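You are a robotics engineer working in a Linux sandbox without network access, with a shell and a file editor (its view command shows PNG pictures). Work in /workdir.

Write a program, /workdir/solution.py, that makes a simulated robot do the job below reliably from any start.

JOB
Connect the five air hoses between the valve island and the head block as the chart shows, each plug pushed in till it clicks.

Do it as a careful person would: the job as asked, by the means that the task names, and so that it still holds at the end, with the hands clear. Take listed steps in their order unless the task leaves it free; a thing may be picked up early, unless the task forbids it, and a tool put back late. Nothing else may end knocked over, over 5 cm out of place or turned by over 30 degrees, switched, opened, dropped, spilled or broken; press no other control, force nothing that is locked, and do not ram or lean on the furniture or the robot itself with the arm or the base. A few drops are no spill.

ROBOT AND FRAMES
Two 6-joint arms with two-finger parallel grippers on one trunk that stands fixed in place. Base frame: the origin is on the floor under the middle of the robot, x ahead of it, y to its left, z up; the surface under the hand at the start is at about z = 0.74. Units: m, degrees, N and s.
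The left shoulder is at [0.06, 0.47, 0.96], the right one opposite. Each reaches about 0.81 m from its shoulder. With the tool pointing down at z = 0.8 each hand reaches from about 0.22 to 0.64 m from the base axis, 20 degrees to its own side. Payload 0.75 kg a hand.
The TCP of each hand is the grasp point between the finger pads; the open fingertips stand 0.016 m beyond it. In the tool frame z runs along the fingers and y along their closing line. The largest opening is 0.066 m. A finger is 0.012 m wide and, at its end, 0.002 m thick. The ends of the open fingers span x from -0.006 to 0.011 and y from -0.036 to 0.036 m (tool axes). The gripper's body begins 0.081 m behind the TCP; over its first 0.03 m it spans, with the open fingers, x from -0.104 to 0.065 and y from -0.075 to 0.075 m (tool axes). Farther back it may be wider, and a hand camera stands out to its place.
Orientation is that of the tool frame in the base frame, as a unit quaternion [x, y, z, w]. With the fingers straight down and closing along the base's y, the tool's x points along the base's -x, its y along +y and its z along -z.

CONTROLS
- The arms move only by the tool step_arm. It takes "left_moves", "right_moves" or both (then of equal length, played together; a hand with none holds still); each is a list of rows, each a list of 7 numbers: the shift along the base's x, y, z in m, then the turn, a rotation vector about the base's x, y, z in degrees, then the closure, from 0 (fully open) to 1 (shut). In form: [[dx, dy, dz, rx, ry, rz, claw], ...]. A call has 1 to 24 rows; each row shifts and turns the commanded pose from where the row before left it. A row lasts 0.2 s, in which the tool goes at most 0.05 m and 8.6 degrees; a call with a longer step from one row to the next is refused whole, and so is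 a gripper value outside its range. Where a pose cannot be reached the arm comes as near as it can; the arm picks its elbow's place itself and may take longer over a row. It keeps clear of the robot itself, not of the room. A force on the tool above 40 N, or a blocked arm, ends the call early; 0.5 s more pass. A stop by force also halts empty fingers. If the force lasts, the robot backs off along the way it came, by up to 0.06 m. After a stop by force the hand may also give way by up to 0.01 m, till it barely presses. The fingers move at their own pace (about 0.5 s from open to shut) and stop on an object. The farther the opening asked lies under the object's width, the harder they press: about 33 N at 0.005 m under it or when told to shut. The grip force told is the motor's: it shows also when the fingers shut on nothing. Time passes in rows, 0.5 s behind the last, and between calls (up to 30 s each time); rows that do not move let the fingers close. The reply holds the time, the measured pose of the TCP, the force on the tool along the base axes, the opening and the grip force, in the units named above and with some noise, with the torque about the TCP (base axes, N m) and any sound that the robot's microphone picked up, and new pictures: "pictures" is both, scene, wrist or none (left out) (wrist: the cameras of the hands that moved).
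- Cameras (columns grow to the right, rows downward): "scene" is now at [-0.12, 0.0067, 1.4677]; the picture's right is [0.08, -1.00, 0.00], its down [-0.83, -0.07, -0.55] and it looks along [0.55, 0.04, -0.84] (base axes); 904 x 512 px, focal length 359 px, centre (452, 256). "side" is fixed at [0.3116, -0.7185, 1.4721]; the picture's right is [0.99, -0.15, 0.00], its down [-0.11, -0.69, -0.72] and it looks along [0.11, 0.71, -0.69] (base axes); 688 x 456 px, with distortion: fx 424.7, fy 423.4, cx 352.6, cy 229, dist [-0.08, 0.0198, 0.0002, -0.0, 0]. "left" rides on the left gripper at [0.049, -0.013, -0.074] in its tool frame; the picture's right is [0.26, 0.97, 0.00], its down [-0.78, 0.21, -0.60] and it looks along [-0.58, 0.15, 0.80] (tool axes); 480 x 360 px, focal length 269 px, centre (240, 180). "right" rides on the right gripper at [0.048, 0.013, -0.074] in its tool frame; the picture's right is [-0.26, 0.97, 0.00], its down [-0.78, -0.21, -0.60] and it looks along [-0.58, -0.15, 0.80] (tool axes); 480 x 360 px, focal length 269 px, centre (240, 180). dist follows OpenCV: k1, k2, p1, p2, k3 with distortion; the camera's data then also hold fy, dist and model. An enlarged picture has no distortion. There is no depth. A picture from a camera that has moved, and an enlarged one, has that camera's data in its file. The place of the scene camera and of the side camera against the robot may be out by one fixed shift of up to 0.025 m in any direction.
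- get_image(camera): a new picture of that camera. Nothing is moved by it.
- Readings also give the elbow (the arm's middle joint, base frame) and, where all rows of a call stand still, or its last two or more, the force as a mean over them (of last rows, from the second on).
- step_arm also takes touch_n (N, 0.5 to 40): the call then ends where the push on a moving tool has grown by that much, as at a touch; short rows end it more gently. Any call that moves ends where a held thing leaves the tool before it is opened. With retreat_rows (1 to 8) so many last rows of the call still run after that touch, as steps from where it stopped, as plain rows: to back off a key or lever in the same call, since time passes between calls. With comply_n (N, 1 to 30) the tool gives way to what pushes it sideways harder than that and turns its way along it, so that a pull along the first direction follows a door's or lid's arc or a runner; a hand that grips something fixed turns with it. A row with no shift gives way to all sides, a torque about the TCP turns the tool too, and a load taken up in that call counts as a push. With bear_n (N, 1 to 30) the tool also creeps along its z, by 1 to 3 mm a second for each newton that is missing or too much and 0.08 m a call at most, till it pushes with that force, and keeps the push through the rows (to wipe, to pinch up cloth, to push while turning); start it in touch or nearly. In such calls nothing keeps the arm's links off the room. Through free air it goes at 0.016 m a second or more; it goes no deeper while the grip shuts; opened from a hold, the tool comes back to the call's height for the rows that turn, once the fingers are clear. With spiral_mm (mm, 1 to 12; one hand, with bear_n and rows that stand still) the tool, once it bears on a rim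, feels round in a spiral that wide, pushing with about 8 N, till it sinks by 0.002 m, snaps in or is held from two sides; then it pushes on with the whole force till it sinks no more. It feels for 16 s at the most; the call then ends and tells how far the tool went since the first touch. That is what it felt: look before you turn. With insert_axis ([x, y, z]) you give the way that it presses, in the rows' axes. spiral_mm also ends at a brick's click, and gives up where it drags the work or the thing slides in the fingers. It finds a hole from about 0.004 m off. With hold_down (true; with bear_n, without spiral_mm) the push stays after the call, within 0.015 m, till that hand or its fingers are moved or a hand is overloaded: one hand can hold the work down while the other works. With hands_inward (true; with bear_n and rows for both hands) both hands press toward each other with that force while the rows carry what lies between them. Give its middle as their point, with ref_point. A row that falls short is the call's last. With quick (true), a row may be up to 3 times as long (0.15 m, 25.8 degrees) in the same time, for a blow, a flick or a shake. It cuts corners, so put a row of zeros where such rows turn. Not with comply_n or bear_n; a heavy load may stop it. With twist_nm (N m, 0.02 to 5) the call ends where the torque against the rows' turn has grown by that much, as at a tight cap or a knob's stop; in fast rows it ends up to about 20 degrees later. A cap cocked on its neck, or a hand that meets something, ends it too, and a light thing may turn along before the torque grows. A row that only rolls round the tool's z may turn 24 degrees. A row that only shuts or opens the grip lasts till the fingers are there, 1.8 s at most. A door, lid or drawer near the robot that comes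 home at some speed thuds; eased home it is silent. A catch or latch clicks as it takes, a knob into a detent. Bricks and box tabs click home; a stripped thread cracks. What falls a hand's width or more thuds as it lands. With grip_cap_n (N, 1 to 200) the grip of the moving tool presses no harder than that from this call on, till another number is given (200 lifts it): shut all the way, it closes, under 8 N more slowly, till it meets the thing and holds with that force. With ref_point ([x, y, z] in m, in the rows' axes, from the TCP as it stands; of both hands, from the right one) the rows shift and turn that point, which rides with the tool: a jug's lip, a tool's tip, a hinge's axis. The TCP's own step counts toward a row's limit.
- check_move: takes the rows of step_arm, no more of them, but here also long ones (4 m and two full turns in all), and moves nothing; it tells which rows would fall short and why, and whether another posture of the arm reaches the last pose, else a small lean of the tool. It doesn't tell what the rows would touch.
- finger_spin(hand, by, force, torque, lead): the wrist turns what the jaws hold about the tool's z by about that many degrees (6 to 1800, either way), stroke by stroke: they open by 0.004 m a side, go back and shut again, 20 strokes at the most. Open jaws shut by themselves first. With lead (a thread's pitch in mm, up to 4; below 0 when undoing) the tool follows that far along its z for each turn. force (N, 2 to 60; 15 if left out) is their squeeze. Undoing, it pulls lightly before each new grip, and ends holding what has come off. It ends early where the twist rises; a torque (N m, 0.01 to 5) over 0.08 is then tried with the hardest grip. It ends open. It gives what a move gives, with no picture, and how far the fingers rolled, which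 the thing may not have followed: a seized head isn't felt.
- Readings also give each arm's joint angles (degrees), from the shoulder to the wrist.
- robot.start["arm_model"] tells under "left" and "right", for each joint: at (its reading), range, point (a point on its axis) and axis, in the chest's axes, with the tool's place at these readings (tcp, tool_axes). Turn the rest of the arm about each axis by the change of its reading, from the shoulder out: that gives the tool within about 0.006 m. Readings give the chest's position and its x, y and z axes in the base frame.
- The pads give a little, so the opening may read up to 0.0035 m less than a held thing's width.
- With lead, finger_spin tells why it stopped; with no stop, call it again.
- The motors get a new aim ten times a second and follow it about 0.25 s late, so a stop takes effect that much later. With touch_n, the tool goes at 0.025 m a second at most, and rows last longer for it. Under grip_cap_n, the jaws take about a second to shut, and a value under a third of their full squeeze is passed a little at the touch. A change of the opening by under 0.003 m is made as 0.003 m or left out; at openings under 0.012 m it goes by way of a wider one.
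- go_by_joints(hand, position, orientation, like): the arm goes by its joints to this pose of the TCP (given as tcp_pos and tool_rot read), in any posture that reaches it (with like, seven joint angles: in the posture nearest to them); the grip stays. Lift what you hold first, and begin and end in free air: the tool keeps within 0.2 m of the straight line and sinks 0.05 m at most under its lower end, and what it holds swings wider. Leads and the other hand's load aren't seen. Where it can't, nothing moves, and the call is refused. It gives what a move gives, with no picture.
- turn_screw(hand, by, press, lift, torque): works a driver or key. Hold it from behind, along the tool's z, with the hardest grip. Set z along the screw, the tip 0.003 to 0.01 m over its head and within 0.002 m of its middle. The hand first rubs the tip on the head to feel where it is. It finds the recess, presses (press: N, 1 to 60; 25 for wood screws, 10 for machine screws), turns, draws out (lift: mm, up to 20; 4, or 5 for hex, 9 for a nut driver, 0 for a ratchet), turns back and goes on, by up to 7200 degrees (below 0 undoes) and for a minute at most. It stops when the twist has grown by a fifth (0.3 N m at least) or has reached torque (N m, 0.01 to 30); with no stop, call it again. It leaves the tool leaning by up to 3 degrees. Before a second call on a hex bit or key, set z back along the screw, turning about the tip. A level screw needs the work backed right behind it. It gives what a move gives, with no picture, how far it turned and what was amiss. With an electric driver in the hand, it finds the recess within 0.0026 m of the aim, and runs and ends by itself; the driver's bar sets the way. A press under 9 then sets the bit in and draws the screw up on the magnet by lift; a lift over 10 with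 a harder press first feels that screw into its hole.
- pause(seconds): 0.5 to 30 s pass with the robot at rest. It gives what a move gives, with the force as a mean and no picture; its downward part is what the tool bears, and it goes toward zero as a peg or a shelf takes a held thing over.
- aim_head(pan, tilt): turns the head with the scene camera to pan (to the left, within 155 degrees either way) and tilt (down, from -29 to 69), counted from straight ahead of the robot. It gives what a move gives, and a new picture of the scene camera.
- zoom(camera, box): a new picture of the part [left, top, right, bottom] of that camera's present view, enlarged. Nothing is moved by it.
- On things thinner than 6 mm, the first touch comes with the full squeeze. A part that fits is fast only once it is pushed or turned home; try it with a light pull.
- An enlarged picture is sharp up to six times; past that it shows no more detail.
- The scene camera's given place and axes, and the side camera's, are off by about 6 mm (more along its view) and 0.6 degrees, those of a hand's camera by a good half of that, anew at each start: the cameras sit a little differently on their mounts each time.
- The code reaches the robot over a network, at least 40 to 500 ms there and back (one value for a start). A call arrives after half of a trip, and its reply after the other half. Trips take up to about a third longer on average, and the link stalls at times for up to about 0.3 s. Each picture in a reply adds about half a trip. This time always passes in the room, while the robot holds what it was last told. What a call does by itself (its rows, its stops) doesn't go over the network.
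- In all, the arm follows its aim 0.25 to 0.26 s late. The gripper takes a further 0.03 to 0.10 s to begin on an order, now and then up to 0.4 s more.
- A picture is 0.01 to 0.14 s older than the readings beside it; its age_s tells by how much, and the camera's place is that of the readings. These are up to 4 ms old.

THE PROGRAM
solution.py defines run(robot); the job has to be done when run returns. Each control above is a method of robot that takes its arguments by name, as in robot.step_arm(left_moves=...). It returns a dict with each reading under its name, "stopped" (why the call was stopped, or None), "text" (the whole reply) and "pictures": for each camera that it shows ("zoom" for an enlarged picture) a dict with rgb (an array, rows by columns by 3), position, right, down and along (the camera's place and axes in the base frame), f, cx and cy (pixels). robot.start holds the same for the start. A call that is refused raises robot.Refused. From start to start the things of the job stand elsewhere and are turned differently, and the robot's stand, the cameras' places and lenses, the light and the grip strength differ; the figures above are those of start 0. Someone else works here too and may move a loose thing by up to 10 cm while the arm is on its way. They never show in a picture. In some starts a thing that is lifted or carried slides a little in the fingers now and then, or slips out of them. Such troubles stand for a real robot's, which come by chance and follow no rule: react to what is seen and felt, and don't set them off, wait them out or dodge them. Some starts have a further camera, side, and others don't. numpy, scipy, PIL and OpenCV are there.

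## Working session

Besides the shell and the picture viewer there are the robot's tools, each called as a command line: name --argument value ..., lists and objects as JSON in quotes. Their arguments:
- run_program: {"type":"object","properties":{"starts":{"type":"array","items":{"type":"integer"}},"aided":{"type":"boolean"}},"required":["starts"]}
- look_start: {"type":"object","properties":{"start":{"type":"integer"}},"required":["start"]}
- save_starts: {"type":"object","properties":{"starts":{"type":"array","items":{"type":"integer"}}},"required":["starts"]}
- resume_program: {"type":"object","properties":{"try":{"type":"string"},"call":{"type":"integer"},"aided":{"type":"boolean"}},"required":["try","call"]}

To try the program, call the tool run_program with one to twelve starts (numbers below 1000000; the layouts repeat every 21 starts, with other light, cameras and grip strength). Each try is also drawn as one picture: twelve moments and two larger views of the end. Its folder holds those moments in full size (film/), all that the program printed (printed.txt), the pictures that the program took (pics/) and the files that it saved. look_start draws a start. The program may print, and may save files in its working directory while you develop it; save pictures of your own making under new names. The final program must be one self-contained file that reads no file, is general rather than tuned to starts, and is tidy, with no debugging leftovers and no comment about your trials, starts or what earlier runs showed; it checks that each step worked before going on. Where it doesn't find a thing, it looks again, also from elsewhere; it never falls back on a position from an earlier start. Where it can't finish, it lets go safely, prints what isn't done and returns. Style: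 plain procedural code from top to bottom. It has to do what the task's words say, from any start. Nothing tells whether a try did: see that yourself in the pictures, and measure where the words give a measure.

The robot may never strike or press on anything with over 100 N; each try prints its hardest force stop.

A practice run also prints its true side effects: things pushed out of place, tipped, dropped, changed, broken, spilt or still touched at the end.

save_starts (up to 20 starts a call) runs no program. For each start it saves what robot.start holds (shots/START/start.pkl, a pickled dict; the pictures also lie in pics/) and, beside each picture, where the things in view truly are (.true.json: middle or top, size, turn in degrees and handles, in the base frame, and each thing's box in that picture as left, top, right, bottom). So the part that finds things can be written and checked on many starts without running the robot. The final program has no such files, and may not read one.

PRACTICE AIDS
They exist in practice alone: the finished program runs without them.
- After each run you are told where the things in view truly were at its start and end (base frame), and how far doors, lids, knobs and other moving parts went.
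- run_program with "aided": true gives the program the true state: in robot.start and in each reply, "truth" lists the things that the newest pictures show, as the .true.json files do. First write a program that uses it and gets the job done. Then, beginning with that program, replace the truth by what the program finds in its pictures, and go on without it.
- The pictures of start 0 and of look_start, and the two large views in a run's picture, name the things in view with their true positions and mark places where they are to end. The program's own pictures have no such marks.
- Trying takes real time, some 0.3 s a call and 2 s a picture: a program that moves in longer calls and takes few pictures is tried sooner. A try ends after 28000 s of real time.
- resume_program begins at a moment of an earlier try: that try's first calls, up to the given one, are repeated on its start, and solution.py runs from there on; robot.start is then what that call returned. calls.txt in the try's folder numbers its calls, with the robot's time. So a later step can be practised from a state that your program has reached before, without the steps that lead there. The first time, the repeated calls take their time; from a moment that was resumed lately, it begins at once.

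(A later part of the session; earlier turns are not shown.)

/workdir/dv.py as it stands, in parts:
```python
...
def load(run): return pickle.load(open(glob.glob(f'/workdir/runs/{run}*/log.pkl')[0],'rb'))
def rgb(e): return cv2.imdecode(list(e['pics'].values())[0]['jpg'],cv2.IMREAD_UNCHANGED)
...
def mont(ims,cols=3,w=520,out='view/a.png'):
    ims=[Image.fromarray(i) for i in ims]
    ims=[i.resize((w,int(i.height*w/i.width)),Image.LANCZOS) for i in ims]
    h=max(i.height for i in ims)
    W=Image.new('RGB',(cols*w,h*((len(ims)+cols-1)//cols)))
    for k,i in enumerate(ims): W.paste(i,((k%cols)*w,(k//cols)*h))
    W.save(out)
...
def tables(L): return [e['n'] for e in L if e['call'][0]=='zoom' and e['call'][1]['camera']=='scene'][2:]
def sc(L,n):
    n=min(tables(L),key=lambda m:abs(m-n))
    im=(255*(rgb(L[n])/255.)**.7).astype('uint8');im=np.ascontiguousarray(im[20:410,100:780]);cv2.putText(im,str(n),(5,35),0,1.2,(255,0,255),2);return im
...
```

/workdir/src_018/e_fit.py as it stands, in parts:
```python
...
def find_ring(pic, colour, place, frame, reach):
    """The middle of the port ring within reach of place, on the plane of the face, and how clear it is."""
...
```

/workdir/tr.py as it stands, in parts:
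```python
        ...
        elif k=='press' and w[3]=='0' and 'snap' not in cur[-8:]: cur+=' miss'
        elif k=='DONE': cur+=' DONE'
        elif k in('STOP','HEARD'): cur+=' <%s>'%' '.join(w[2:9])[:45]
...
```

run_program --starts '[73,86,87,88,89,90,91,92,93,95,96,97]'

```text
start 73: the program ran to its end; ended at 1279 s after 736 calls; force stops 0; side effects: none; picture: runs/019_start73/film.png
truly, at the start (base frame, m): red hose middle [0.381, -0.08, 0.746]; red plug middle [0.347, 0.173, 0.747], turned 178.0 degrees; red plug middle [0.438, -0.331, 0.747], turned 10.0 degrees; blue hose middle [0.489, 0.015, 0.743]; blue plug middle [0.482, 0.272, 0.747], turned 2.0 degrees; blue plug middle [0.498, -0.242, 0.747], turned 2.0 degrees; yellow hose middle [0.224, 0.064, 0.743]; yellow plug middle [0.228, 0.321, 0.747], turned -1.0 degrees; yellow plug middle [0.22, -0.192, 0.747], turned -1.0 degrees; green hose middle [0.415, -0.036, 0.743]; green plug middle [0.473, 0.21, 0.747], turned -8.0 degrees; green plug middle [0.356, -0.282, 0.747], turned -4.0 degrees; black hose middle [0.387, 0.03, 0.744]; black plug middle [0.426, 0.282, 0.747], turned 1.0 degrees; black plug middle [0.324, -0.219, 0.747], turned -10.0 degrees; splitter cube middle [0.505, -0.34, 0.752], turned -90.0 degrees
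truly, at the end (base frame, m): red hose middle [0.409, 0.07, 0.761]; red plug middle [0.52, 0.226, 0.78], turned 90.0 degrees; red plug middle [0.52, -0.06, 0.78], turned 90.0 degrees; blue hose middle [0.412, 0.048, 0.759]; blue plug middle [0.52, 0.184, 0.78], turned -90.0 degrees; blue plug middle [0.52, -0.018, 0.78], turned 83.0 degrees; yellow hose middle [0.412, -0.009, 0.768]; yellow plug middle [0.52, 0.142, 0.78], turned -90.0 degrees; yellow plug middle [0.52, -0.186, 0.78], turned 90.0 degrees; green hose middle [0.407, 0.006, 0.767]; green plug middle [0.52, 0.1, 0.78], turned -91.0 degrees; green plug middle [0.52, -0.102, 0.78], turned 90.0 degrees; black hose middle [0.41, -0.013, 0.761]; black plug middle [0.52, 0.058, 0.78], turned -90.0 degrees; black plug middle [0.52, -0.144, 0.78], turned -90.0 degrees; cube seat middle [0.505, -0.415, 0.753], turned -90.0 degrees
All five hoses are connected.
ends 10 t 1279.2 real 2381 cpu 256

start 86: the program ran to its end; ended at 902 s after 575 calls; force stops 0; side effects: none; picture: runs/019_start86/film.png
truly, at the start (base frame, m): red hose middle [0.337, -0.027, 0.743]; red plug middle [0.334, 0.229, 0.747], turned 0.0 degrees; red plug middle [0.337, -0.285, 0.747], turned 0.0 degrees; blue hose middle [0.441, -0.094, 0.743]; blue plug middle [0.438, 0.163, 0.747], turned 1.0 degrees; blue plug middle [0.448, -0.351, 0.747], turned 1.0 degrees; yellow hose middle [0.284, -0.141, 0.743]; yellow plug middle [0.259, 0.112, 0.747], turned 0.0 degrees; yellow plug middle [0.311, -0.394, 0.747], turned 2.0 degrees; green hose middle [0.403, -0.02, 0.743]; green plug middle [0.392, 0.237, 0.747], turned 2.0 degrees; green plug middle [0.413, -0.277, 0.747], turned 2.0 degrees; black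 hose middle [0.299, 0.016, 0.744]; black plug middle [0.29, 0.27, 0.747], turned -2.0 degrees; black plug middle [0.262, -0.232, 0.747], turned -24.0 degrees; splitter cube middle [0.505, -0.39, 0.752], turned -90.0 degrees
truly, at the end (base frame, m): red hose middle [0.405, 0.029, 0.765]; red plug middle [0.52, 0.176, 0.78], turned -91.0 degrees; red plug middle [0.52, -0.11, 0.78], turned 89.0 degrees; blue hose middle [0.403, 0.001, 0.759]; blue plug middle [0.52, 0.134, 0.78], turned -89.0 degrees; blue plug middle [0.52, -0.068, 0.78], turned 91.0 degrees; yellow hose middle [0.414, -0.068, 0.763]; yellow plug middle [0.52, 0.092, 0.78], turned -90.0 degrees; yellow plug middle [0.52, -0.236, 0.78], turned 91.0 degrees; green hose middle [0.406, -0.037, 0.76]; green plug middle [0.52, 0.05, 0.78], turned -90.0 degrees; green plug middle [0.52, -0.152, 0.78], turned -90.0 degrees; black hose middle [0.403, -0.057, 0.764]; black plug middle [0.52, 0.008, 0.78], turned -90.0 degrees; black plug middle [0.52, -0.194, 0.78], turned 89.0 degrees; cube seat middle [0.505, -0.465, 0.753], turned -90.0 degrees
All five hoses are connected.
ends 10 t 902.2 real 1796 cpu 182

start 87: the program ran to its end; ended at 1279 s after 665 calls; force stops 0; side effects: none; picture: runs/019_start87/film.png
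truly, at the start (base frame, m): red hose middle [0.355, -0.102, 0.743]; red plug middle [0.328, 0.153, 0.747], turned 6.0 degrees; red plug middle [0.379, -0.359, 0.747], turned 6.0 degrees; blue hose middle [0.453, -0.028, 0.744]; blue plug middle [0.461, 0.229, 0.747], turned -2.0 degrees; blue plug middle [0.443, -0.285, 0.747], turned -1.0 degrees; yellow hose middle [0.224, -0.006, 0.743]; yellow plug middle [0.223, 0.251, 0.747], turned 0.0 degrees; yellow plug middle [0.224, -0.263, 0.747], turned 0.0 degrees; green hose middle [0.428, -0.014, 0.743]; green plug middle [0.376, 0.238, 0.747], turned 12.0 degrees; green plug middle [0.484, -0.265, 0.747], turned 13.0 degrees; black hose middle [0.284, 0.015, 0.743]; black plug middle [0.3, 0.272, 0.747], turned -4.0 degrees; black plug middle [0.264, -0.241, 0.747], turned -4.0 degrees; splitter cube middle [0.505, -0.39, 0.752], turned -90.0 degrees
truly, at the end (base frame, m): red hose middle [0.412, 0.015, 0.762]; red plug middle [0.52, 0.176, 0.78], turned -90.0 degrees; red plug middle [0.52, -0.11, 0.78], turned 91.0 degrees; blue hose middle [0.405, 0.005, 0.759]; blue plug middle [0.52, 0.134, 0.78], turned -90.0 degrees; blue plug middle [0.52, -0.068, 0.78], turned 90.0 degrees; yellow hose middle [0.411, -0.07, 0.764]; yellow plug middle [0.52, 0.092, 0.78], turned -90.0 degrees; yellow plug middle [0.52, -0.236, 0.78], turned -90.0 degrees; green hose middle [0.402, -0.045, 0.758]; green plug middle [0.52, 0.05, 0.78], turned -90.0 degrees; green plug middle [0.52, -0.152, 0.78], turned -90.0 degrees; black hose middle [0.393, -0.09, 0.76]; black plug middle [0.52, 0.008, 0.78], turned -89.0 degrees; black plug middle [0.52, -0.194, 0.78], turned -90.0 degrees; cube seat middle [0.505, -0.465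, 0.753], turned -90.0 degrees
All five hoses are connected.
ends 10 t 1278.3 real 2197 cpu 218

start 88: the program ran to its end; ended at 1069 s after 597 calls; force stops 0; side effects: none; picture: runs/019_start88/film.png
truly, at the start (base frame, m): red hose middle [0.347, 0.033, 0.744]; red plug middle [0.371, 0.287, 0.747], turned -1.0 degrees; red plug middle [0.322, -0.219, 0.747], turned 6.0 degrees; blue hose middle [0.42, -0.079, 0.743]; blue plug middle [0.354, 0.166, 0.747], turned 23.0 degrees; blue plug middle [0.439, -0.334, 0.747], turned 1.0 degrees; yellow hose middle [0.234, -0.059, 0.743]; yellow plug middle [0.255, 0.197, 0.747], turned -5.0 degrees; yellow plug middle [0.213, -0.315, 0.747], turned -5.0 degrees; green hose middle [0.459, 0.022, 0.743]; green plug middle [0.421, 0.276, 0.747], turned 11.0 degrees; green plug middle [0.493, -0.232, 0.747], turned 8.0 degrees; black hose middle [0.346, -0.046, 0.743]; black plug middle [0.3, 0.206, 0.747], turned 8.0 degrees; black plug middle [0.389, -0.299, 0.747], turned 10.0 degrees; splitter cube middle [0.505, -0.39, 0.752], turned -90.0 degrees
truly, at the end (base frame, m): red hose middle [0.409, 0.019, 0.761]; red plug middle [0.52, 0.176, 0.78], turned -90.0 degrees; red plug middle [0.52, -0.11, 0.78], turned 90.0 degrees; blue hose middle [0.407, 0.005, 0.767]; blue plug middle [0.52, 0.134, 0.78], turned -90.0 degrees; blue plug middle [0.52, -0.068, 0.78], turned 89.0 degrees; yellow hose middle [0.415, -0.07, 0.757]; yellow plug middle [0.52, 0.092, 0.78], turned -90.0 degrees; yellow plug middle [0.52, -0.236, 0.78], turned 90.0 degrees; green hose middle [0.403, -0.035, 0.76]; green plug middle [0.52, 0.05, 0.78], turned -90.0 degrees; green plug middle [0.52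, -0.152, 0.78], turned 91.0 degrees; black hose middle [0.396, -0.084, 0.76]; black plug middle [0.52, 0.008, 0.78], turned -90.0 degrees; black plug middle [0.52, -0.194, 0.78], turned 90.0 degrees; cube seat middle [0.505, -0.465, 0.753], turned -90.0 degrees
All five hoses are connected.
ends 10 t 1068.7 real 2022 cpu 186

start 89: the program ran to its end; ended at 1123 s after 653 calls; force stops 0; side effects: none; picture: runs/019_start89/film.png
truly, at the start (base frame, m): red hose middle [0.34, 0.01, 0.743]; red plug middle [0.335, 0.267, 0.747], turned 0.0 degrees; red plug middle [0.34, -0.247, 0.747], turned 1.0 degrees; blue hose middle [0.495, 0.017, 0.743]; blue plug middle [0.517, 0.273, 0.747], turned -5.0 degrees; blue plug middle [0.475, -0.24, 0.747], turned -5.0 degrees; yellow hose middle [0.309, -0.126, 0.743]; yellow plug middle [0.311, 0.131, 0.747], turned 0.0 degrees; yellow plug middle [0.307, -0.383, 0.747], turned 0.0 degrees; green hose middle [0.455, -0.108, 0.743]; green plug middle [0.495, 0.146, 0.747], turned -9.0 degrees; green plug middle [0.415, -0.362, 0.747], turned -9.0 degrees; black hose middle [0.255, -0.05, 0.743]; black plug middle [0.287, 0.205, 0.747], turned -8.0 degrees; black plug middle [0.22, -0.304, 0.747], turned -8.0 degrees; splitter cube middle [0.505, -0.39, 0.752], turned -90.0 degrees
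truly, at the end (base frame, m): red hose middle [0.403, 0.033, 0.76]; red plug middle [0.52, 0.176, 0.78], turned -89.0 degrees; red plug middle [0.52, -0.11, 0.78], turned 89.0 degrees; blue hose middle [0.398, 0.038, 0.76]; blue plug middle [0.52, 0.134, 0.78], turned -90.0 degrees; blue plug middle [0.52, -0.068, 0.78], turned 92.0 degrees; yellow hose middle [0.412, -0.075, 0.763]; yellow plug middle [0.52, 0.092, 0.78], turned -90.0 degrees; yellow plug middle [0.52, -0.236, 0.78], turned 90.0 degrees; green hose middle [0.404, -0.068, 0.762]; green plug middle [0.52, 0.05, 0.78], turned -90.0 degrees; green plug middle [0.52, -0.152, 0.78], turned 89.0 degrees; black hose middle [0.403, -0.078, 0.761]; black plug middle [0.52, 0.008, 0.78], turned -90.0 degrees; black plug middle [0.52, -0.194, 0.78], turned -90.0 degrees; cube seat middle [0.505, -0.465, 0.753], turned -90.0 degrees
All five hoses are connected.
ends 10 t 1122.5 real 2236 cpu 208

start 90: the program ran to its end; ended at 1035 s after 616 calls; force stops 0; side effects: none; picture: runs/019_start90/film.png
truly, at the start (base frame, m): red hose middle [0.453, -0.148, 0.744]; red plug middle [0.512, 0.101, 0.747], turned -25.0 degrees; red plug middle [0.408, -0.401, 0.747], turned -9.0 degrees; blue hose middle [0.484, -0.041, 0.743]; blue plug middle [0.483, 0.216, 0.747], turned -1.0 degrees; blue plug middle [0.489, -0.298, 0.747], turned 1.0 degrees; yellow hose middle [0.264, -0.104, 0.743]; yellow plug middle [0.271, 0.153, 0.747], turned -2.0 degrees; yellow plug middle [0.257, -0.361, 0.747], turned -1.0 degrees; green hose middle [0.395, -0.036, 0.743]; green plug middle [0.408, 0.221, 0.747], turned -3.0 degrees; green plug middle [0.381, -0.293, 0.747], turned -3.0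 degrees; black hose middle [0.296, 0.02, 0.743]; black plug middle [0.309, 0.276, 0.747], turned -4.0 degrees; black plug middle [0.307, -0.236, 0.747], turned 12.0 degrees; splitter cube middle [0.505, -0.39, 0.752], turned -90.0 degrees
truly, at the end (base frame, m): red hose middle [0.422, 0.0, 0.759]; red plug middle [0.52, 0.176, 0.78], turned -90.0 degrees; red plug middle [0.52, -0.11, 0.78], turned 90.0 degrees; blue hose middle [0.393, 0.03, 0.758]; blue plug middle [0.52, 0.134, 0.78], turned -90.0 degrees; blue plug middle [0.52, -0.068, 0.78], turned 91.0 degrees; yellow hose middle [0.415, -0.064, 0.766]; yellow plug middle [0.52, 0.092, 0.78], turned -89.0 degrees; yellow plug middle [0.52, -0.236, 0.78], turned 90.0 degrees; green hose middle [0.397, -0.031, 0.761]; green plug middle [0.52, 0.05, 0.78], turned -90.0 degrees; green plug middle [0.52, -0.152, 0.78], turned -90.0 degrees; black hose middle [0.399, -0.063, 0.762]; black plug middle [0.52, 0.008, 0.78], turned -90.0 degrees; black plug middle [0.52, -0.194, 0.78], turned -91.0 degrees; cube seat middle [0.505, -0.465, 0.753], turned -90.0 degrees
All five hoses are connected.
ends 10 t 1034.5 real 2100 cpu 198

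start 91: the program ran to its end; ended at 1176 s after 689 calls; force stops 0; side effects: none; picture: runs/019_start91/film.png
truly, at the start (base frame, m): red hose middle [0.349, -0.112, 0.746]; red plug middle [0.34, 0.143, 0.747], turned 175.0 degrees; red plug middle [0.408, -0.361, 0.747], turned 17.0 degrees; blue hose middle [0.456, -0.005, 0.744]; blue plug middle [0.435, 0.251, 0.747], turned 3.0 degrees; blue plug middle [0.488, -0.259, 0.747], turned 3.0 degrees; yellow hose middle [0.295, 0.034, 0.743]; yellow plug middle [0.325, 0.29, 0.747], turned -7.0 degrees; yellow plug middle [0.266, -0.221, 0.747], turned -7.0 degrees; green hose middle [0.458, -0.058, 0.743]; green plug middle [0.473, 0.196, 0.747], turned 0.0 degrees; green plug middle [0.434, -0.312, 0.747], turned -1.0 degrees; black hose middle [0.398, -0.129, 0.743]; black plug middle [0.461, 0.119, 0.747], turned -24.0 degrees; black plug middle [0.341, -0.38, 0.747], turned -10.0 degrees; splitter cube middle [0.505, -0.39, 0.752], turned -90.0 degrees
truly, at the end (base frame, m): red hose middle [0.41, 0.022, 0.763]; red plug middle [0.52, 0.176, 0.78], turned -91.0 degrees; red plug middle [0.52, -0.11, 0.78], turned 90.0 degrees; blue hose middle [0.411, 0.043, 0.762]; blue plug middle [0.52, 0.134, 0.78], turned -90.0 degrees; blue plug middle [0.52, -0.068, 0.78], turned 89.0 degrees; yellow hose middle [0.416, -0.069, 0.764]; yellow plug middle [0.52, 0.092, 0.78], turned -91.0 degrees; yellow plug middle [0.52, -0.236, 0.78], turned 90.0 degrees; green hose middle [0.415, -0.012, 0.762]; green plug middle [0.52, 0.05, 0.78], turned -91.0 degrees; green plug middle [0.52, -0.152, 0.78], turned 90.0 degrees; black hose middle [0.413, -0.062, 0.761]; black plug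 middle [0.52, 0.008, 0.78], turned -90.0 degrees; black plug middle [0.52, -0.194, 0.78], turned 90.0 degrees; cube seat middle [0.505, -0.465, 0.753], turned -90.0 degrees
All five hoses are connected.
ends 11 t 1176.2 real 2416 cpu 224

start 92: the program ran to its end; ended at 1079 s after 636 calls; force stops 0; side effects: none; picture: runs/019_start92/film.png
truly, at the start (base frame, m): red hose middle [0.334, -0.103, 0.743]; red plug middle [0.317, 0.153, 0.747], turned 3.0 degrees; red plug middle [0.347, -0.36, 0.747], turned 3.0 degrees; blue hose middle [0.508, -0.011, 0.743]; blue plug middle [0.523, 0.246, 0.747], turned -3.0 degrees; blue plug middle [0.495, -0.268, 0.747], turned -3.0 degrees; yellow hose middle [0.241, -0.048, 0.743]; yellow plug middle [0.24, 0.209, 0.747], turned 0.0 degrees; yellow plug middle [0.241, -0.305, 0.747], turned 0.0 degrees; green hose middle [0.395, -0.047, 0.743]; green plug middle [0.391, 0.21, 0.747], turned 1.0 degrees; green plug middle [0.398, -0.304, 0.747], turned 1.0 degrees; black hose middle [0.286, -0.034, 0.743]; black plug middle [0.288, 0.223, 0.747], turned -1.0 degrees; black plug middle [0.28, -0.291, 0.747], turned -1.0 degrees; splitter cube middle [0.505, -0.39, 0.752], turned -90.0 degrees
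truly, at the end (base frame, m): red hose middle [0.406, 0.03, 0.758]; red plug middle [0.52, 0.176, 0.78], turned -90.0 degrees; red plug middle [0.52, -0.11, 0.78], turned 90.0 degrees; blue hose middle [0.398, 0.022, 0.759]; blue plug middle [0.52, 0.134, 0.78], turned 91.0 degrees; blue plug middle [0.52, -0.068, 0.78], turned 88.0 degrees; yellow hose middle [0.415, -0.069, 0.758]; yellow plug middle [0.52, 0.092, 0.78], turned -89.0 degrees; yellow plug middle [0.52, -0.236, 0.78], turned 90.0 degrees; green hose middle [0.394, -0.047, 0.758]; green plug middle [0.52, 0.05, 0.78], turned -90.0 degrees; green plug middle [0.52, -0.152, 0.78], turned -91.0 degrees; black hose middle [0.397, -0.077, 0.759]; black plug middle [0.52, 0.008, 0.78], turned -91.0 degrees; black plug middle [0.52, -0.194, 0.78], turned 90.0 degrees; cube seat middle [0.505, -0.465, 0.753], turned -90.0 degrees
All five hoses are connected.
ends 10 t 1078.2 real 2022 cpu 211

start 93: the program ran to its end; ended at 2204 s after 1229 calls; force stops 2, the hardest at 54 N; side effects: none; picture: runs/019_start93/film.png
truly, at the start (base frame, m): red hose middle [0.342, -0.022, 0.743]; red plug middle [0.344, 0.235, 0.747], turned -1.0 degrees; red plug middle [0.335, -0.279, 0.747], turned -1.0 degrees; blue hose middle [0.479, -0.042, 0.743]; blue plug middle [0.498, 0.214, 0.747], turned -4.0 degrees; blue plug middle [0.463, -0.298, 0.747], turned -4.0 degrees; yellow hose middle [0.229, -0.1, 0.743]; yellow plug middle [0.218, 0.156, 0.747], turned 3.0 degrees; yellow plug middle [0.24, -0.357, 0.747], turned 3.0 degrees; green hose middle [0.408, 0.032, 0.743]; green plug middle [0.428, 0.288, 0.747], turned -5.0 degrees; green plug middle [0.387, -0.224, 0.747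], turned -5.0 degrees; black hose middle [0.289, 0.034, 0.743]; black plug middle [0.304, 0.29, 0.747], turned -4.0 degrees; black plug middle [0.268, -0.222, 0.747], turned -4.0 degrees; splitter cube middle [0.505, -0.39, 0.752], turned -90.0 degrees
truly, at the end (base frame, m): red hose middle [0.411, 0.004, 0.763]; red plug middle [0.518, 0.175, 0.78], turned -88.0 degrees; red plug middle [0.518, -0.11, 0.78], turned 90.0 degrees; blue hose middle [0.399, 0.009, 0.762]; blue plug middle [0.52, 0.134, 0.78], turned -87.0 degrees; blue plug middle [0.52, -0.068, 0.78], turned 90.0 degrees; yellow hose middle [0.415, -0.059, 0.76]; yellow plug middle [0.52, 0.092, 0.78], turned -89.0 degrees; yellow plug middle [0.52, -0.236, 0.78], turned -93.0 degrees; green hose middle [0.404, -0.023, 0.763]; green plug middle [0.52, 0.05, 0.78], turned -90.0 degrees; green plug middle [0.52, -0.152, 0.78], turned -90.0 degrees; black hose middle [0.358, -0.01, 0.759]; black plug middle [0.517, 0.008, 0.78], turned -91.0 degrees; black plug middle [0.289, -0.023, 0.75], turned -109.0 degrees; cube seat middle [0.505, -0.465, 0.753], turned -90.0 degrees
quit
ends 10 t 2204.0 real 4216 cpu 506

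start 95: the program ran to its end; ended at 1118 s after 678 calls; force stops 0; side effects: none; picture: runs/019_start95/film.png
truly, at the start (base frame, m): red hose middle [0.331, -0.104, 0.744]; red plug middle [0.361, 0.149, 0.747], turned -23.0 degrees; red plug middle [0.321, -0.361, 0.747], turned -2.0 degrees; blue hose middle [0.486, -0.055, 0.743]; blue plug middle [0.491, 0.202, 0.747], turned -1.0 degrees; blue plug middle [0.484, -0.312, 0.747], turned -1.0 degrees; yellow hose middle [0.249, -0.137, 0.743]; yellow plug middle [0.22, 0.118, 0.747], turned 6.0 degrees; yellow plug middle [0.278, -0.392, 0.747], turned 6.0 degrees; green hose middle [0.392, -0.104, 0.743]; green plug middle [0.406, 0.153, 0.747], turned -3.0 degrees; green plug middle [0.377, -0.361, 0.747], turned -3.0 degrees; black hose middle [0.343, 0.004, 0.743]; black plug middle [0.325, 0.26, 0.747], turned 1.0 degrees; black plug middle [0.357, -0.253, 0.747], turned 3.0 degrees; splitter cube middle [0.505, -0.39, 0.752], turned -90.0 degrees
truly, at the end (base frame, m): red hose middle [0.407, 0.028, 0.76]; red plug middle [0.52, 0.176, 0.78], turned -91.0 degrees; red plug middle [0.52, -0.11, 0.78], turned 90.0 degrees; blue hose middle [0.406, 0.001, 0.757]; blue plug middle [0.52, 0.134, 0.78], turned -91.0 degrees; blue plug middle [0.52, -0.068, 0.78], turned 90.0 degrees; yellow hose middle [0.415, -0.065, 0.763]; yellow plug middle [0.52, 0.092, 0.78], turned -91.0 degrees; yellow plug middle [0.52, -0.236, 0.78], turned 90.0 degrees; green hose middle [0.401, -0.029, 0.756]; green plug middle [0.52, 0.05, 0.78], turned -90.0 degrees; green plug middle [0.52, -0.152, 0.78], turned 90.0 degrees; black hose middle [0.402, -0.063, 0.76]; black plug middle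 [0.52, 0.008, 0.78], turned -90.0 degrees; black plug middle [0.52, -0.194, 0.78], turned -90.0 degrees; cube seat middle [0.505, -0.465, 0.753], turned -90.0 degrees
All five hoses are connected.
ends 10 t 1117.5 real 2179 cpu 229

start 96: the program ran to its end; ended at 1478 s after 741 calls; force stops 1, the hardest at 40 N; side effects: none; picture: runs/019_start96/film.png
truly, at the start (base frame, m): red hose middle [0.374, -0.125, 0.744]; red plug middle [0.303, 0.119, 0.747], turned 26.0 degrees; red plug middle [0.41, -0.38, 0.747], turned 7.0 degrees; blue hose middle [0.502, 0.021, 0.743]; blue plug middle [0.518, 0.277, 0.747], turned -3.0 degrees; blue plug middle [0.489, -0.236, 0.747], turned -3.0 degrees; yellow hose middle [0.243, -0.1, 0.743]; yellow plug middle [0.264, 0.156, 0.747], turned -5.0 degrees; yellow plug middle [0.221, -0.356, 0.747], turned -5.0 degrees; green hose middle [0.474, -0.041, 0.743]; green plug middle [0.47, 0.216, 0.747], turned 1.0 degrees; green plug middle [0.478, -0.298, 0.747], turned 1.0 degrees; black hose middle [0.338, -0.024, 0.743]; black plug middle [0.357, 0.233, 0.747], turned -4.0 degrees; black plug middle [0.314, -0.279, 0.747], turned -5.0 degrees; splitter cube middle [0.505, -0.39, 0.752], turned -90.0 degrees
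truly, at the end (base frame, m): red hose middle [0.41, 0.017, 0.76]; red plug middle [0.52, 0.176, 0.78], turned -90.0 degrees; red plug middle [0.52, -0.11, 0.78], turned 90.0 degrees; blue hose middle [0.4, 0.016, 0.757]; blue plug middle [0.52, 0.134, 0.78], turned -90.0 degrees; blue plug middle [0.52, -0.068, 0.78], turned 90.0 degrees; yellow hose middle [0.415, -0.068, 0.759]; yellow plug middle [0.52, 0.092, 0.78], turned -90.0 degrees; yellow plug middle [0.52, -0.236, 0.78], turned 91.0 degrees; green hose middle [0.401, -0.062, 0.764]; green plug middle [0.52, 0.05, 0.78], turned -90.0 degrees; green plug middle [0.52, -0.152, 0.78], turned -89.0 degrees; black hose middle [0.408, -0.059, 0.756]; black plug middle [0.52, 0.008, 0.78], turned -88.0 degrees; black plug middle [0.52, -0.194, 0.78], turned -90.0 degrees; cube seat middle [0.505, -0.465, 0.753], turned -90.0 degrees
All five hoses are connected.
ends 10 t 1477.8 real 2580 cpu 266

start 97: the program ran to its end; ended at 1093 s after 659 calls; force stops 0; side effects: none; picture: runs/019_start97/film.png
truly, at the start (base frame, m): red hose middle [0.342, -0.003, 0.743]; red plug middle [0.337, 0.254, 0.747], turned 1.0 degrees; red plug middle [0.343, -0.26, 0.747], turned 1.0 degrees; blue hose middle [0.501, -0.016, 0.743]; blue plug middle [0.531, 0.239, 0.747], turned -6.0 degrees; blue plug middle [0.474, -0.272, 0.747], turned -6.0 degrees; yellow hose middle [0.221, 0.023, 0.743]; yellow plug middle [0.221, 0.28, 0.747], turned 0.0 degrees; yellow plug middle [0.222, -0.234, 0.747], turned 0.0 degrees; green hose middle [0.445, -0.126, 0.743]; green plug middle [0.45, 0.131, 0.747], turned -1.0 degrees; green plug middle [0.439, -0.383, 0.747], turned -1.0 degrees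; black hose middle [0.422, -0.022, 0.743]; black plug middle [0.43, 0.235, 0.747], turned -2.0 degrees; black plug middle [0.41, -0.279, 0.747], turned -2.0 degrees; splitter cube middle [0.505, -0.39, 0.752], turned -90.0 degrees
truly, at the end (base frame, m): red hose middle [0.406, 0.017, 0.76]; red plug middle [0.52, 0.176, 0.78], turned -90.0 degrees; red plug middle [0.52, -0.11, 0.78], turned 90.0 degrees; blue hose middle [0.397, 0.017, 0.759]; blue plug middle [0.52, 0.134, 0.78], turned -90.0 degrees; blue plug middle [0.52, -0.068, 0.78], turned 90.0 degrees; yellow hose middle [0.414, -0.062, 0.766]; yellow plug middle [0.52, 0.092, 0.78], turned -90.0 degrees; yellow plug middle [0.52, -0.236, 0.78], turned -90.0 degrees; green hose middle [0.398, -0.029, 0.759]; green plug middle [0.52, 0.05, 0.78], turned -90.0 degrees; green plug middle [0.52, -0.152, 0.78], turned 90.0 degrees; black hose middle [0.419, -0.044, 0.76]; black plug middle [0.52, 0.008, 0.78], turned -90.0 degrees; black plug middle [0.52, -0.194, 0.78], turned -90.0 degrees; cube seat middle [0.505, -0.465, 0.753], turned -90.0 degrees
All five hoses are connected.
ends 10 t 1092.9 real 2114 cpu 212
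```

```bash
cd /workdir; export OMP_NUM_THREADS=1; sed -i "s/        elif k=='DONE': cur+=' DONE'/        elif k=='DONE': cur+=' DONE'\n        elif k=='AGAIN': cur=re.sub(' miss\$','',cur)+(' A%s'%w[4] if abs(float(w[4]))>1.2 else '')/" tr.py; python3 tr.py 019_start93 019_start91 019_start96; for f in runs/019_start*/trace.txt; do echo $f $(grep mount $f | awk '{print $NF}' | cut -c1-4); done
```

```text
== 019_start93
52 t68 e10 g(yelL 0.23,0.17 y90 20/22/12).. g(yelL 0.22,0.16 y86 0/0/32)... w13.0 LAY
78 t110 e10 g(bluL 0.49,0.22 y90 180/22/0)... w12.8 LAY
99 t153 ok bluR
147 t238 ok yelR
188 t301 ok blaR
229 t371 ok blaL
277 t460 ok bluL
325 t540 ok greL
373 t621 ok greR
421 t704 ok redR
470 t787 ok redL
519 t868 e2 g(yelL 0.34,0.19 y84 0/22/0).. l1.08 w12.8 h(3,11 t23) lined snap16 DONE
567 t948 e1 g(blaL 0.53,0.20 y-162 )
576 t969 e1 DRAG(black 0.53 0.195 0.747 'right',   0.429, 0.019, 0.747 ) w0.0
608 t1026 e0 DRAG(black 0.319 -0.022 0.747 'right',   0.322, -0.014, 0.747 ) w2.2 LAY
642 t1080 e1 g(blaL 0.53,0.20 y-162 )
651 t1101 e1 DRAG(black 0.53 0.195 0.747 'left',   0.429, 0.044, 0.747 ) w0.0
682 t1154 e0 DRAG(black 0.408 0.058 0.747 'left',   0.393, 0.026, 0.747 ) w2.6 LAY
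704 t1194 e1 g(blaL 0.53,0.20 y-162 )
713 t1214 e1 DRAG(black 0.53 0.195 0.747 'right',   0.43 , 0.037, 0.747 ) w0.0
738 t1258 e1 g(blaL 0.37,0.05 y90 -10/22/-12)
752 t1288 e1 DRAG(black 0.374 0.05 0.747 'left',   0.381, 0.022, 0.747 ) w2.9 LAY <STOP stopped in row 4 (left hand):> <HEARD heard: pop> <STOP stopped in row 3 (left hand):>
785 t1343 e1 g(blaR 0.42,-0.18 y-66 0/22/0)
792 t1366 e1 DRAG(black 0.423 -0.182 0.747 'right',   0.413, -0.171, 0.747 )
800 t1382 e1 DRAG(black 0.423 -0.182 0.747 'right',   0.393, -0.07 , 0.747 ) w3.5 LAY
819 t1414 e1 g(blaR 0.44,-0.16 y-42 0/22/0). C0.13
826 t1439 e1 DRAG(black 0.441 -0.164 0.747 'right',   0.352, -0.05 , 0.747 ) w3.0 LAY
859 t1499 e0 DRAG(black 0.341 0.076 0.747 'left',   0.341, 0.076, 0.747 ) w1.9 LAY
900 t1565 e0 DRAG(green 0.39 0.083 0.747 'left',   0.382, 0.08 , 0.747 ) w3.0 LAY
931 t1616 e1 g(blaL 0.46,0.13 y180 180/10/0)
945 t1643 e1 DRAG(black 0.464 0.129 0.749 'left',   0.399, 0.152, 0.747 ) w0.0
970 t1684 e1 g(blaL 0.35,-0.01 y114 0/0/6)
984 t1716 e1 DRAG(black 0.35 -0.006 0.747 'right',   0.364, -0.064, 0.747 ) w3.0 LAY
1010 t1753 e1 g(blaR 0.45,-0.18 y-66 0/22/0).. C0.14
1019 t1777 e1 DRAG(black 0.45 -0.18 0.747 'right',   0.432, -0.117, 0.747 ) w0.2
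1034 t1807 e1 g(blaR 0.45,-0.17 y-42 0/22/0).. C0.14
1043 t1833 e1 DRAG(black 0.449 -0.172 0.747 'right',   0.407, -0.112, 0.747 ) w2.2 LAY
1075 t1887 e1 g(blaL 0.38,0.00 y96 0/0/0)
1094 t1928 e0 DRAG(black 0.359 0.107 0.747 'left',   0.378, 0.109, 0.747 ) w0.3
1120 t1971 e1 g(blaR 0.43,-0.18 y-60 0/22/0). g(blaR 0.45,-0.17 y-39 0/22/0)... w12.6 LAY
1144 t2031 e1 g(blaL 0.25,-0.10 y-72 -20/22/-12)... w13.0 h(4,15 t21) LAY
1165 t2074 e1 g(blaL 0.26,-0.08 y-24 0/0/-6).. g(blaL 0.27,-0.08 y-32 0/0/-18)... w10.6 <STOP stopped in row 6 (left hand):>
1194 t2131 e1 g(blaL 0.27,-0.11 y-12 0/0/-12)... w12.8 LAY
1221 t2186 e1 g(blaL 0.28,-0.03 y-24 -10/22/-6).
== 019_start91
49 t62 e10 g(bluR 0.49,-0.27 y-90 20/22/12)... w12.7 h(-0,17 t21) LAY
78 t124 ok greL
127 t211 ok greR
175 t296 ok bluL
224 t381 ok bluR
265 t450 e6 g(blaL 0.44,0.13 y84 0/22/-6). C0.07.. w12.7 h(2,12 t21) h(3,10 t20) h(6,24 t18) LAY <HEARD heard: pop>
294 t510 ok bluL
335 t579 ok yelL
376 t652 ok yelR
417 t726 ok redR
458 t797 ok redL
500 t869 ok blaR
541 t940 ok blaL
== 019_start96
52 t90 e10 g(bluR 0.49,-0.23 y-90 20/22/12)... w13.4 h(1,19 t21) LAY
77 t146 e10 g(greL 0.47,0.22 y90 -10/22/-12)... w12.8 h(3,15 t22) h(2,16 t22) LAY
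107 t215 e10 g(bluL 0.51,0.23 y78 180/22/0)... w12.8 LAY
131 t271 e10 g(yelR 0.24,-0.37 y-90 -10/22/-12).. g(yelR 0.23,-0.36 y-87 0/0/-24)... w13.7 LAY
157 t322 e10 g(greR 0.47,-0.28 y-108 0/0/0).. g(greR 0.48,-0.28 y-102 0/0/18)... w13.7 LAY
187 t395 e10 g(blaL 0.36,0.24 y90 0/22/0)... w12.8 h(3,12 t23) lined snap19 <STOP stopped in row 3 (left hand):> miss DONE
236 t496 ok blaR
278 t575 e8 g(greL 0.41,0.07 y18 0/22/0).. l.92 w12.8 h(-1,18 t14)!0.96 LAY
300 t624 ok yelL
347 t719 ok yelR
388 t804 ok bluL
429 t887 ok redR
471 t969 ok redL
511 t1051 ok greR
553 t1133 ok bluR
594 t1213 ok greL
runs/019_start73/trace.txt 2.40 2.43 2.39 2.34 2.34 2.43
runs/019_start86/trace.txt 2.46 2.36 2.29 2.46 2.50 2.57
runs/019_start87/trace.txt 2.29 2.24 2.20 2.46 2.50 2.38
runs/019_start88/trace.txt 2.45 2.29 2.41 2.49 2.47 2.53
runs/019_start89/trace.txt 2.27 2.30 2.20 2.34 2.44 2.39
runs/019_start90/trace.txt 2.53 2.49 2.37 2.60 2.40 2.60
runs/019_start91/trace.txt 2.49 2.38 2.27 2.33 2.33 2.21
runs/019_start92/trace.txt 2.39 2.37 2.33 2.64 2.55 2.63
runs/019_start93/trace.txt 2.06 2.14 2.07 2.38 2.53 2.55
runs/019_start95/trace.txt 2.16 2.17 1.90 2.17 2.27 2.26
runs/019_start96/trace.txt 2.36 2.46 2.29 2.33 2.39 2.44
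runs/019_start97/trace.txt 2.29 2.23 2.16 2.48 2.40 2.56
```

```bash
cd /workdir; export OMP_NUM_THREADS=1; python3 - <<'E'
from dv import *
L,E=load('019_start93')
ims=[sc(L,n) for n in (470,519,567,752,785)]
L,E=load('019_start91')
ims+=[sc(L,n) for n in (265,294)]
mont(ims,2,780)
E
grep " ends " runs/019_start93/trace.txt | sed -n 10,14p | cut -c1-200
```

```text
 421  704.3 ends red/v 0.335,0.237 s1.00 c4.8 | red/h 0.332,-0.290 s1.00 c4.8 | yellow/v 0.345,0.171 s0.97 c6.4 |
 470  787.1 ends red/v 0.326,0.213 s1.00 c2.5 | yellow/v 0.345,0.170 s0.98 c6.4 |
 519  868.2 ends yellow/v 0.345,0.187 s1.00 c3.4 | black/v 0.530,0.195 s0.47 c7.7 |
 567  948.0 ends black/v 0.530,0.195 s0.49 c7.4 |
 576  969.0 ends black/v 0.530,0.195 s0.46 c9.8 |
```

View /workdir/view/a.png

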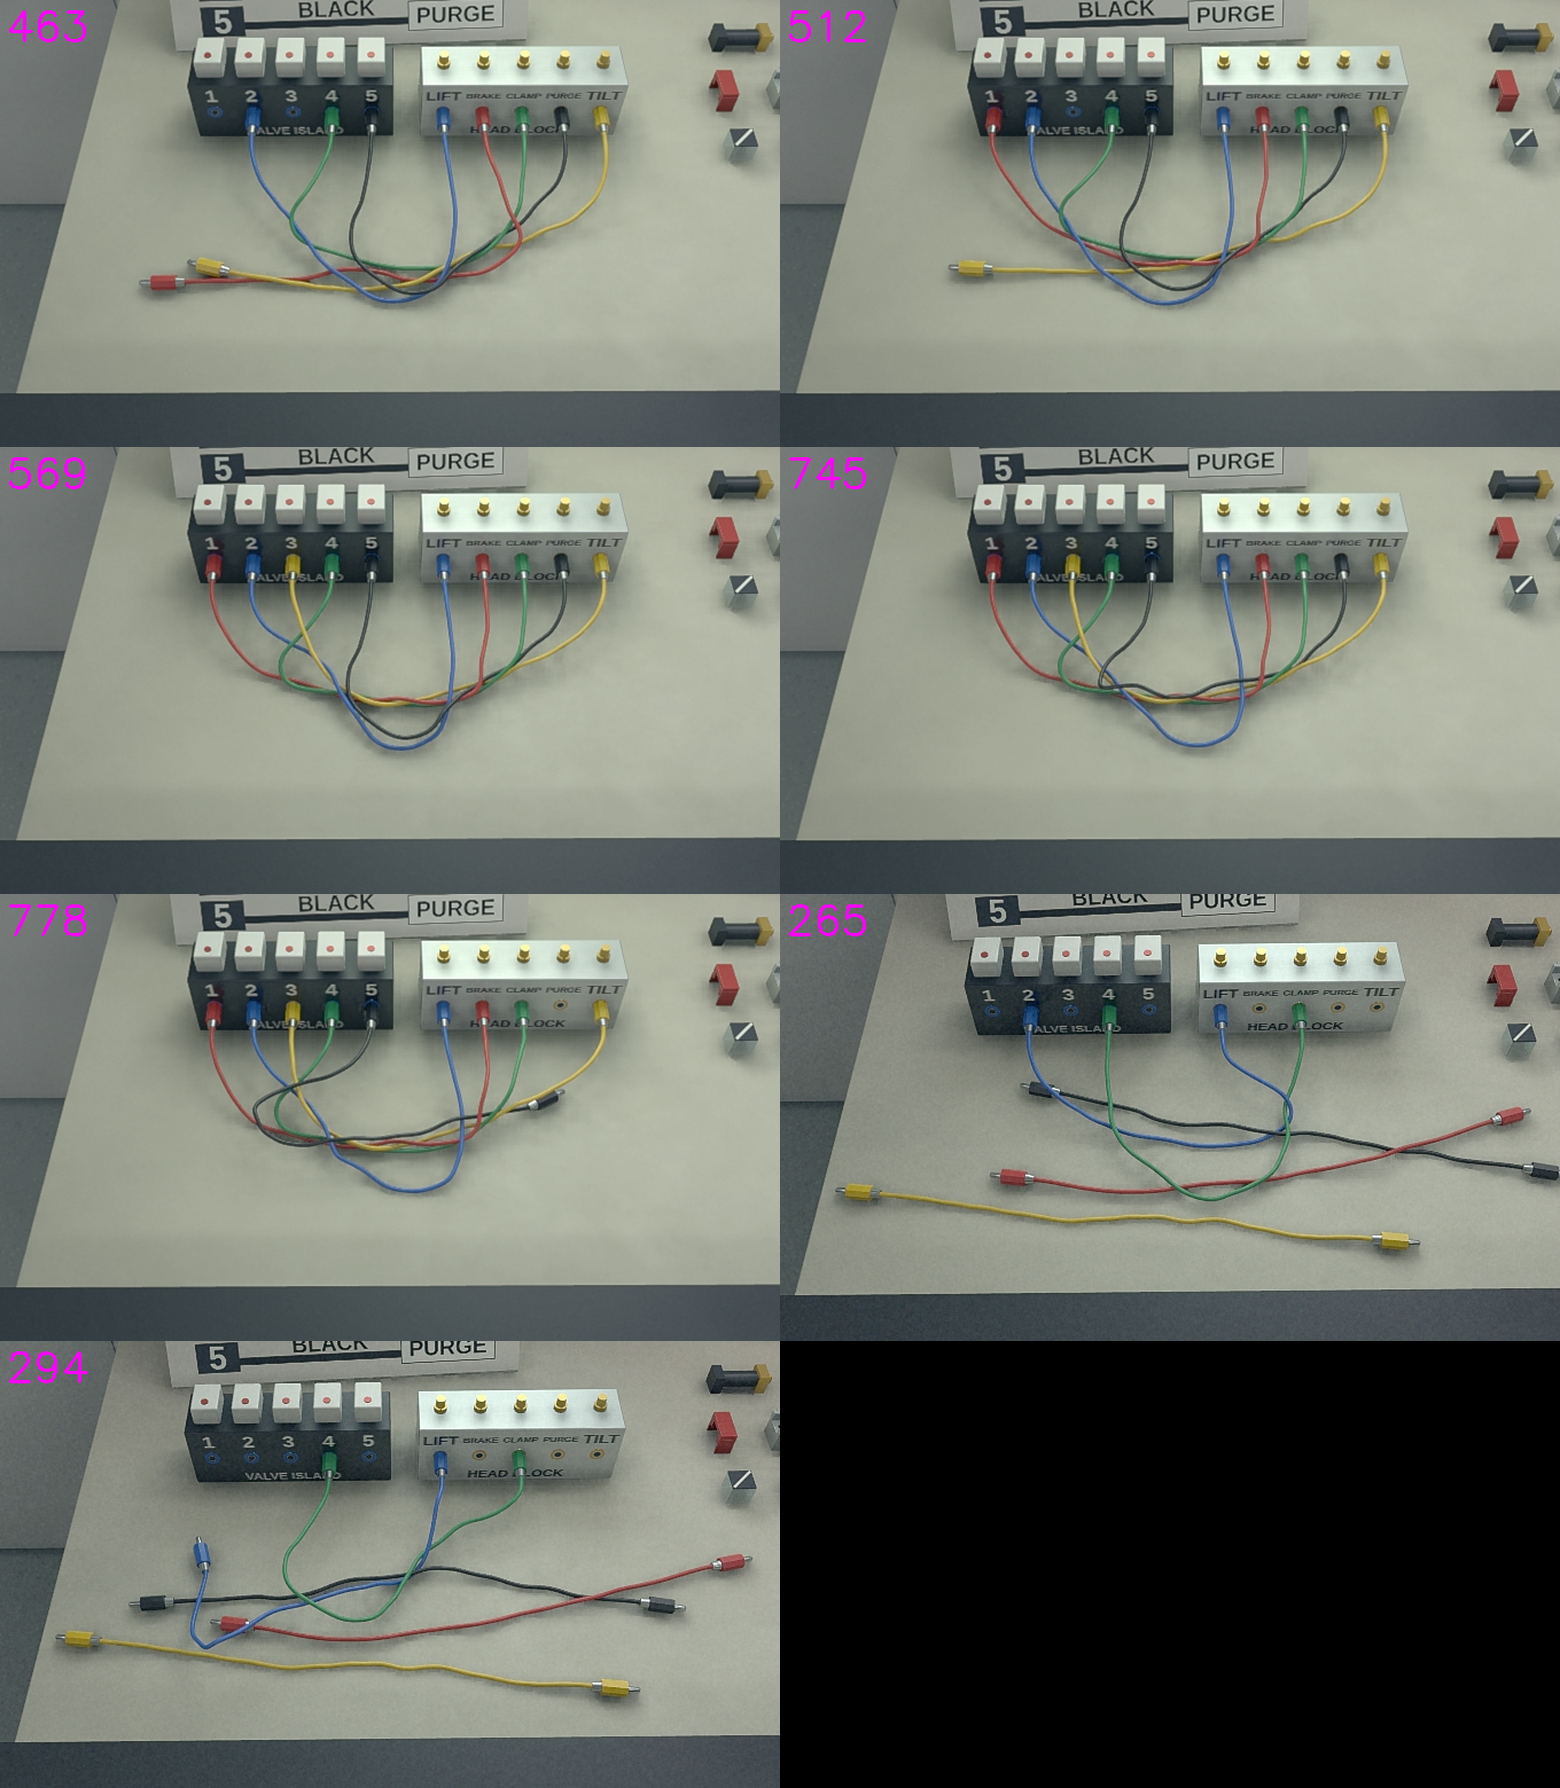

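```bash
cd /workdir; export OMP_NUM_THREADS=1; cat > t25.py <<'E'
from dv import *
S={};B={}
for f in sorted(glob.glob('runs/019*'))+sorted(glob.glob('runs/018*'))[1:]:
    L,E=load(f[5:]);ev=[e for e in E if e['kind']=='site'][1:]
    for e in ev[::2]:
        site=e['site'];n=max(m for m in tables(L) if m<=e['n'])
        pic={**L[n]['pics']['zoom'],'rgb':rgb(L[n])};pic['position']=pic['position']+site['scene_shift']
        for c,h in site['hoses'].items():
            for b,p in h.items():
                r=find_ring(pic,p['colour'],p['place'],site['blocks'][b]['frame'],.01)[1]/site['blocks'][b]['bare_ring']
                (S if p['clicked'] else B).setdefault((b,c),[]).append(r)
for k in S: print(k,'seated',np.percentile(S[k],[5,50,95,100]),'bare',np.percentile(B[k],[0,5,50]))
E
python3 t25.py; python3 - <<'E'
from dv import *
L,E=load('019_start93')
ims=[sc(L,n) for n in (812,852,893,924,1003,1068,1113,1137,1158,1187,1214)]
mont(ims,3,520)
E
```

```text
('valve', 'black') seated [0.252 0.355 1.227 1.355] bare [0.683 0.752 1.021]
('head', 'black') seated [-0.     0.045  0.596  0.645] bare [0.514 0.838 1.021]
('valve', 'red') seated [-0.     0.     0.249  0.304] bare [0.205 0.264 1.019]
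('valve', 'green') seated [0.127 0.267 0.649 0.712] bare [0.625 0.886 1.015]
('head', 'red') seated [0.01  0.138 0.294 0.324] bare [0.434 0.883 1.046]
('head', 'green') seated [-0.     0.05   0.115  0.128] bare [0.776 0.886 1.007]
('valve', 'blue') seated [0.    0.064 0.176 0.973] bare [0.247 0.388 1.032]
('head', 'blue') seated [ 0.    -0.     0.     0.005] bare [0.201 0.802 1.05 ]
('valve', 'yellow') seated [0.    0.    0.059 0.113] bare [0.66  0.862 1.017]
('head', 'yellow') seated [0.042 0.197 0.367 0.402] bare [0.22  0.878 1.024]
```

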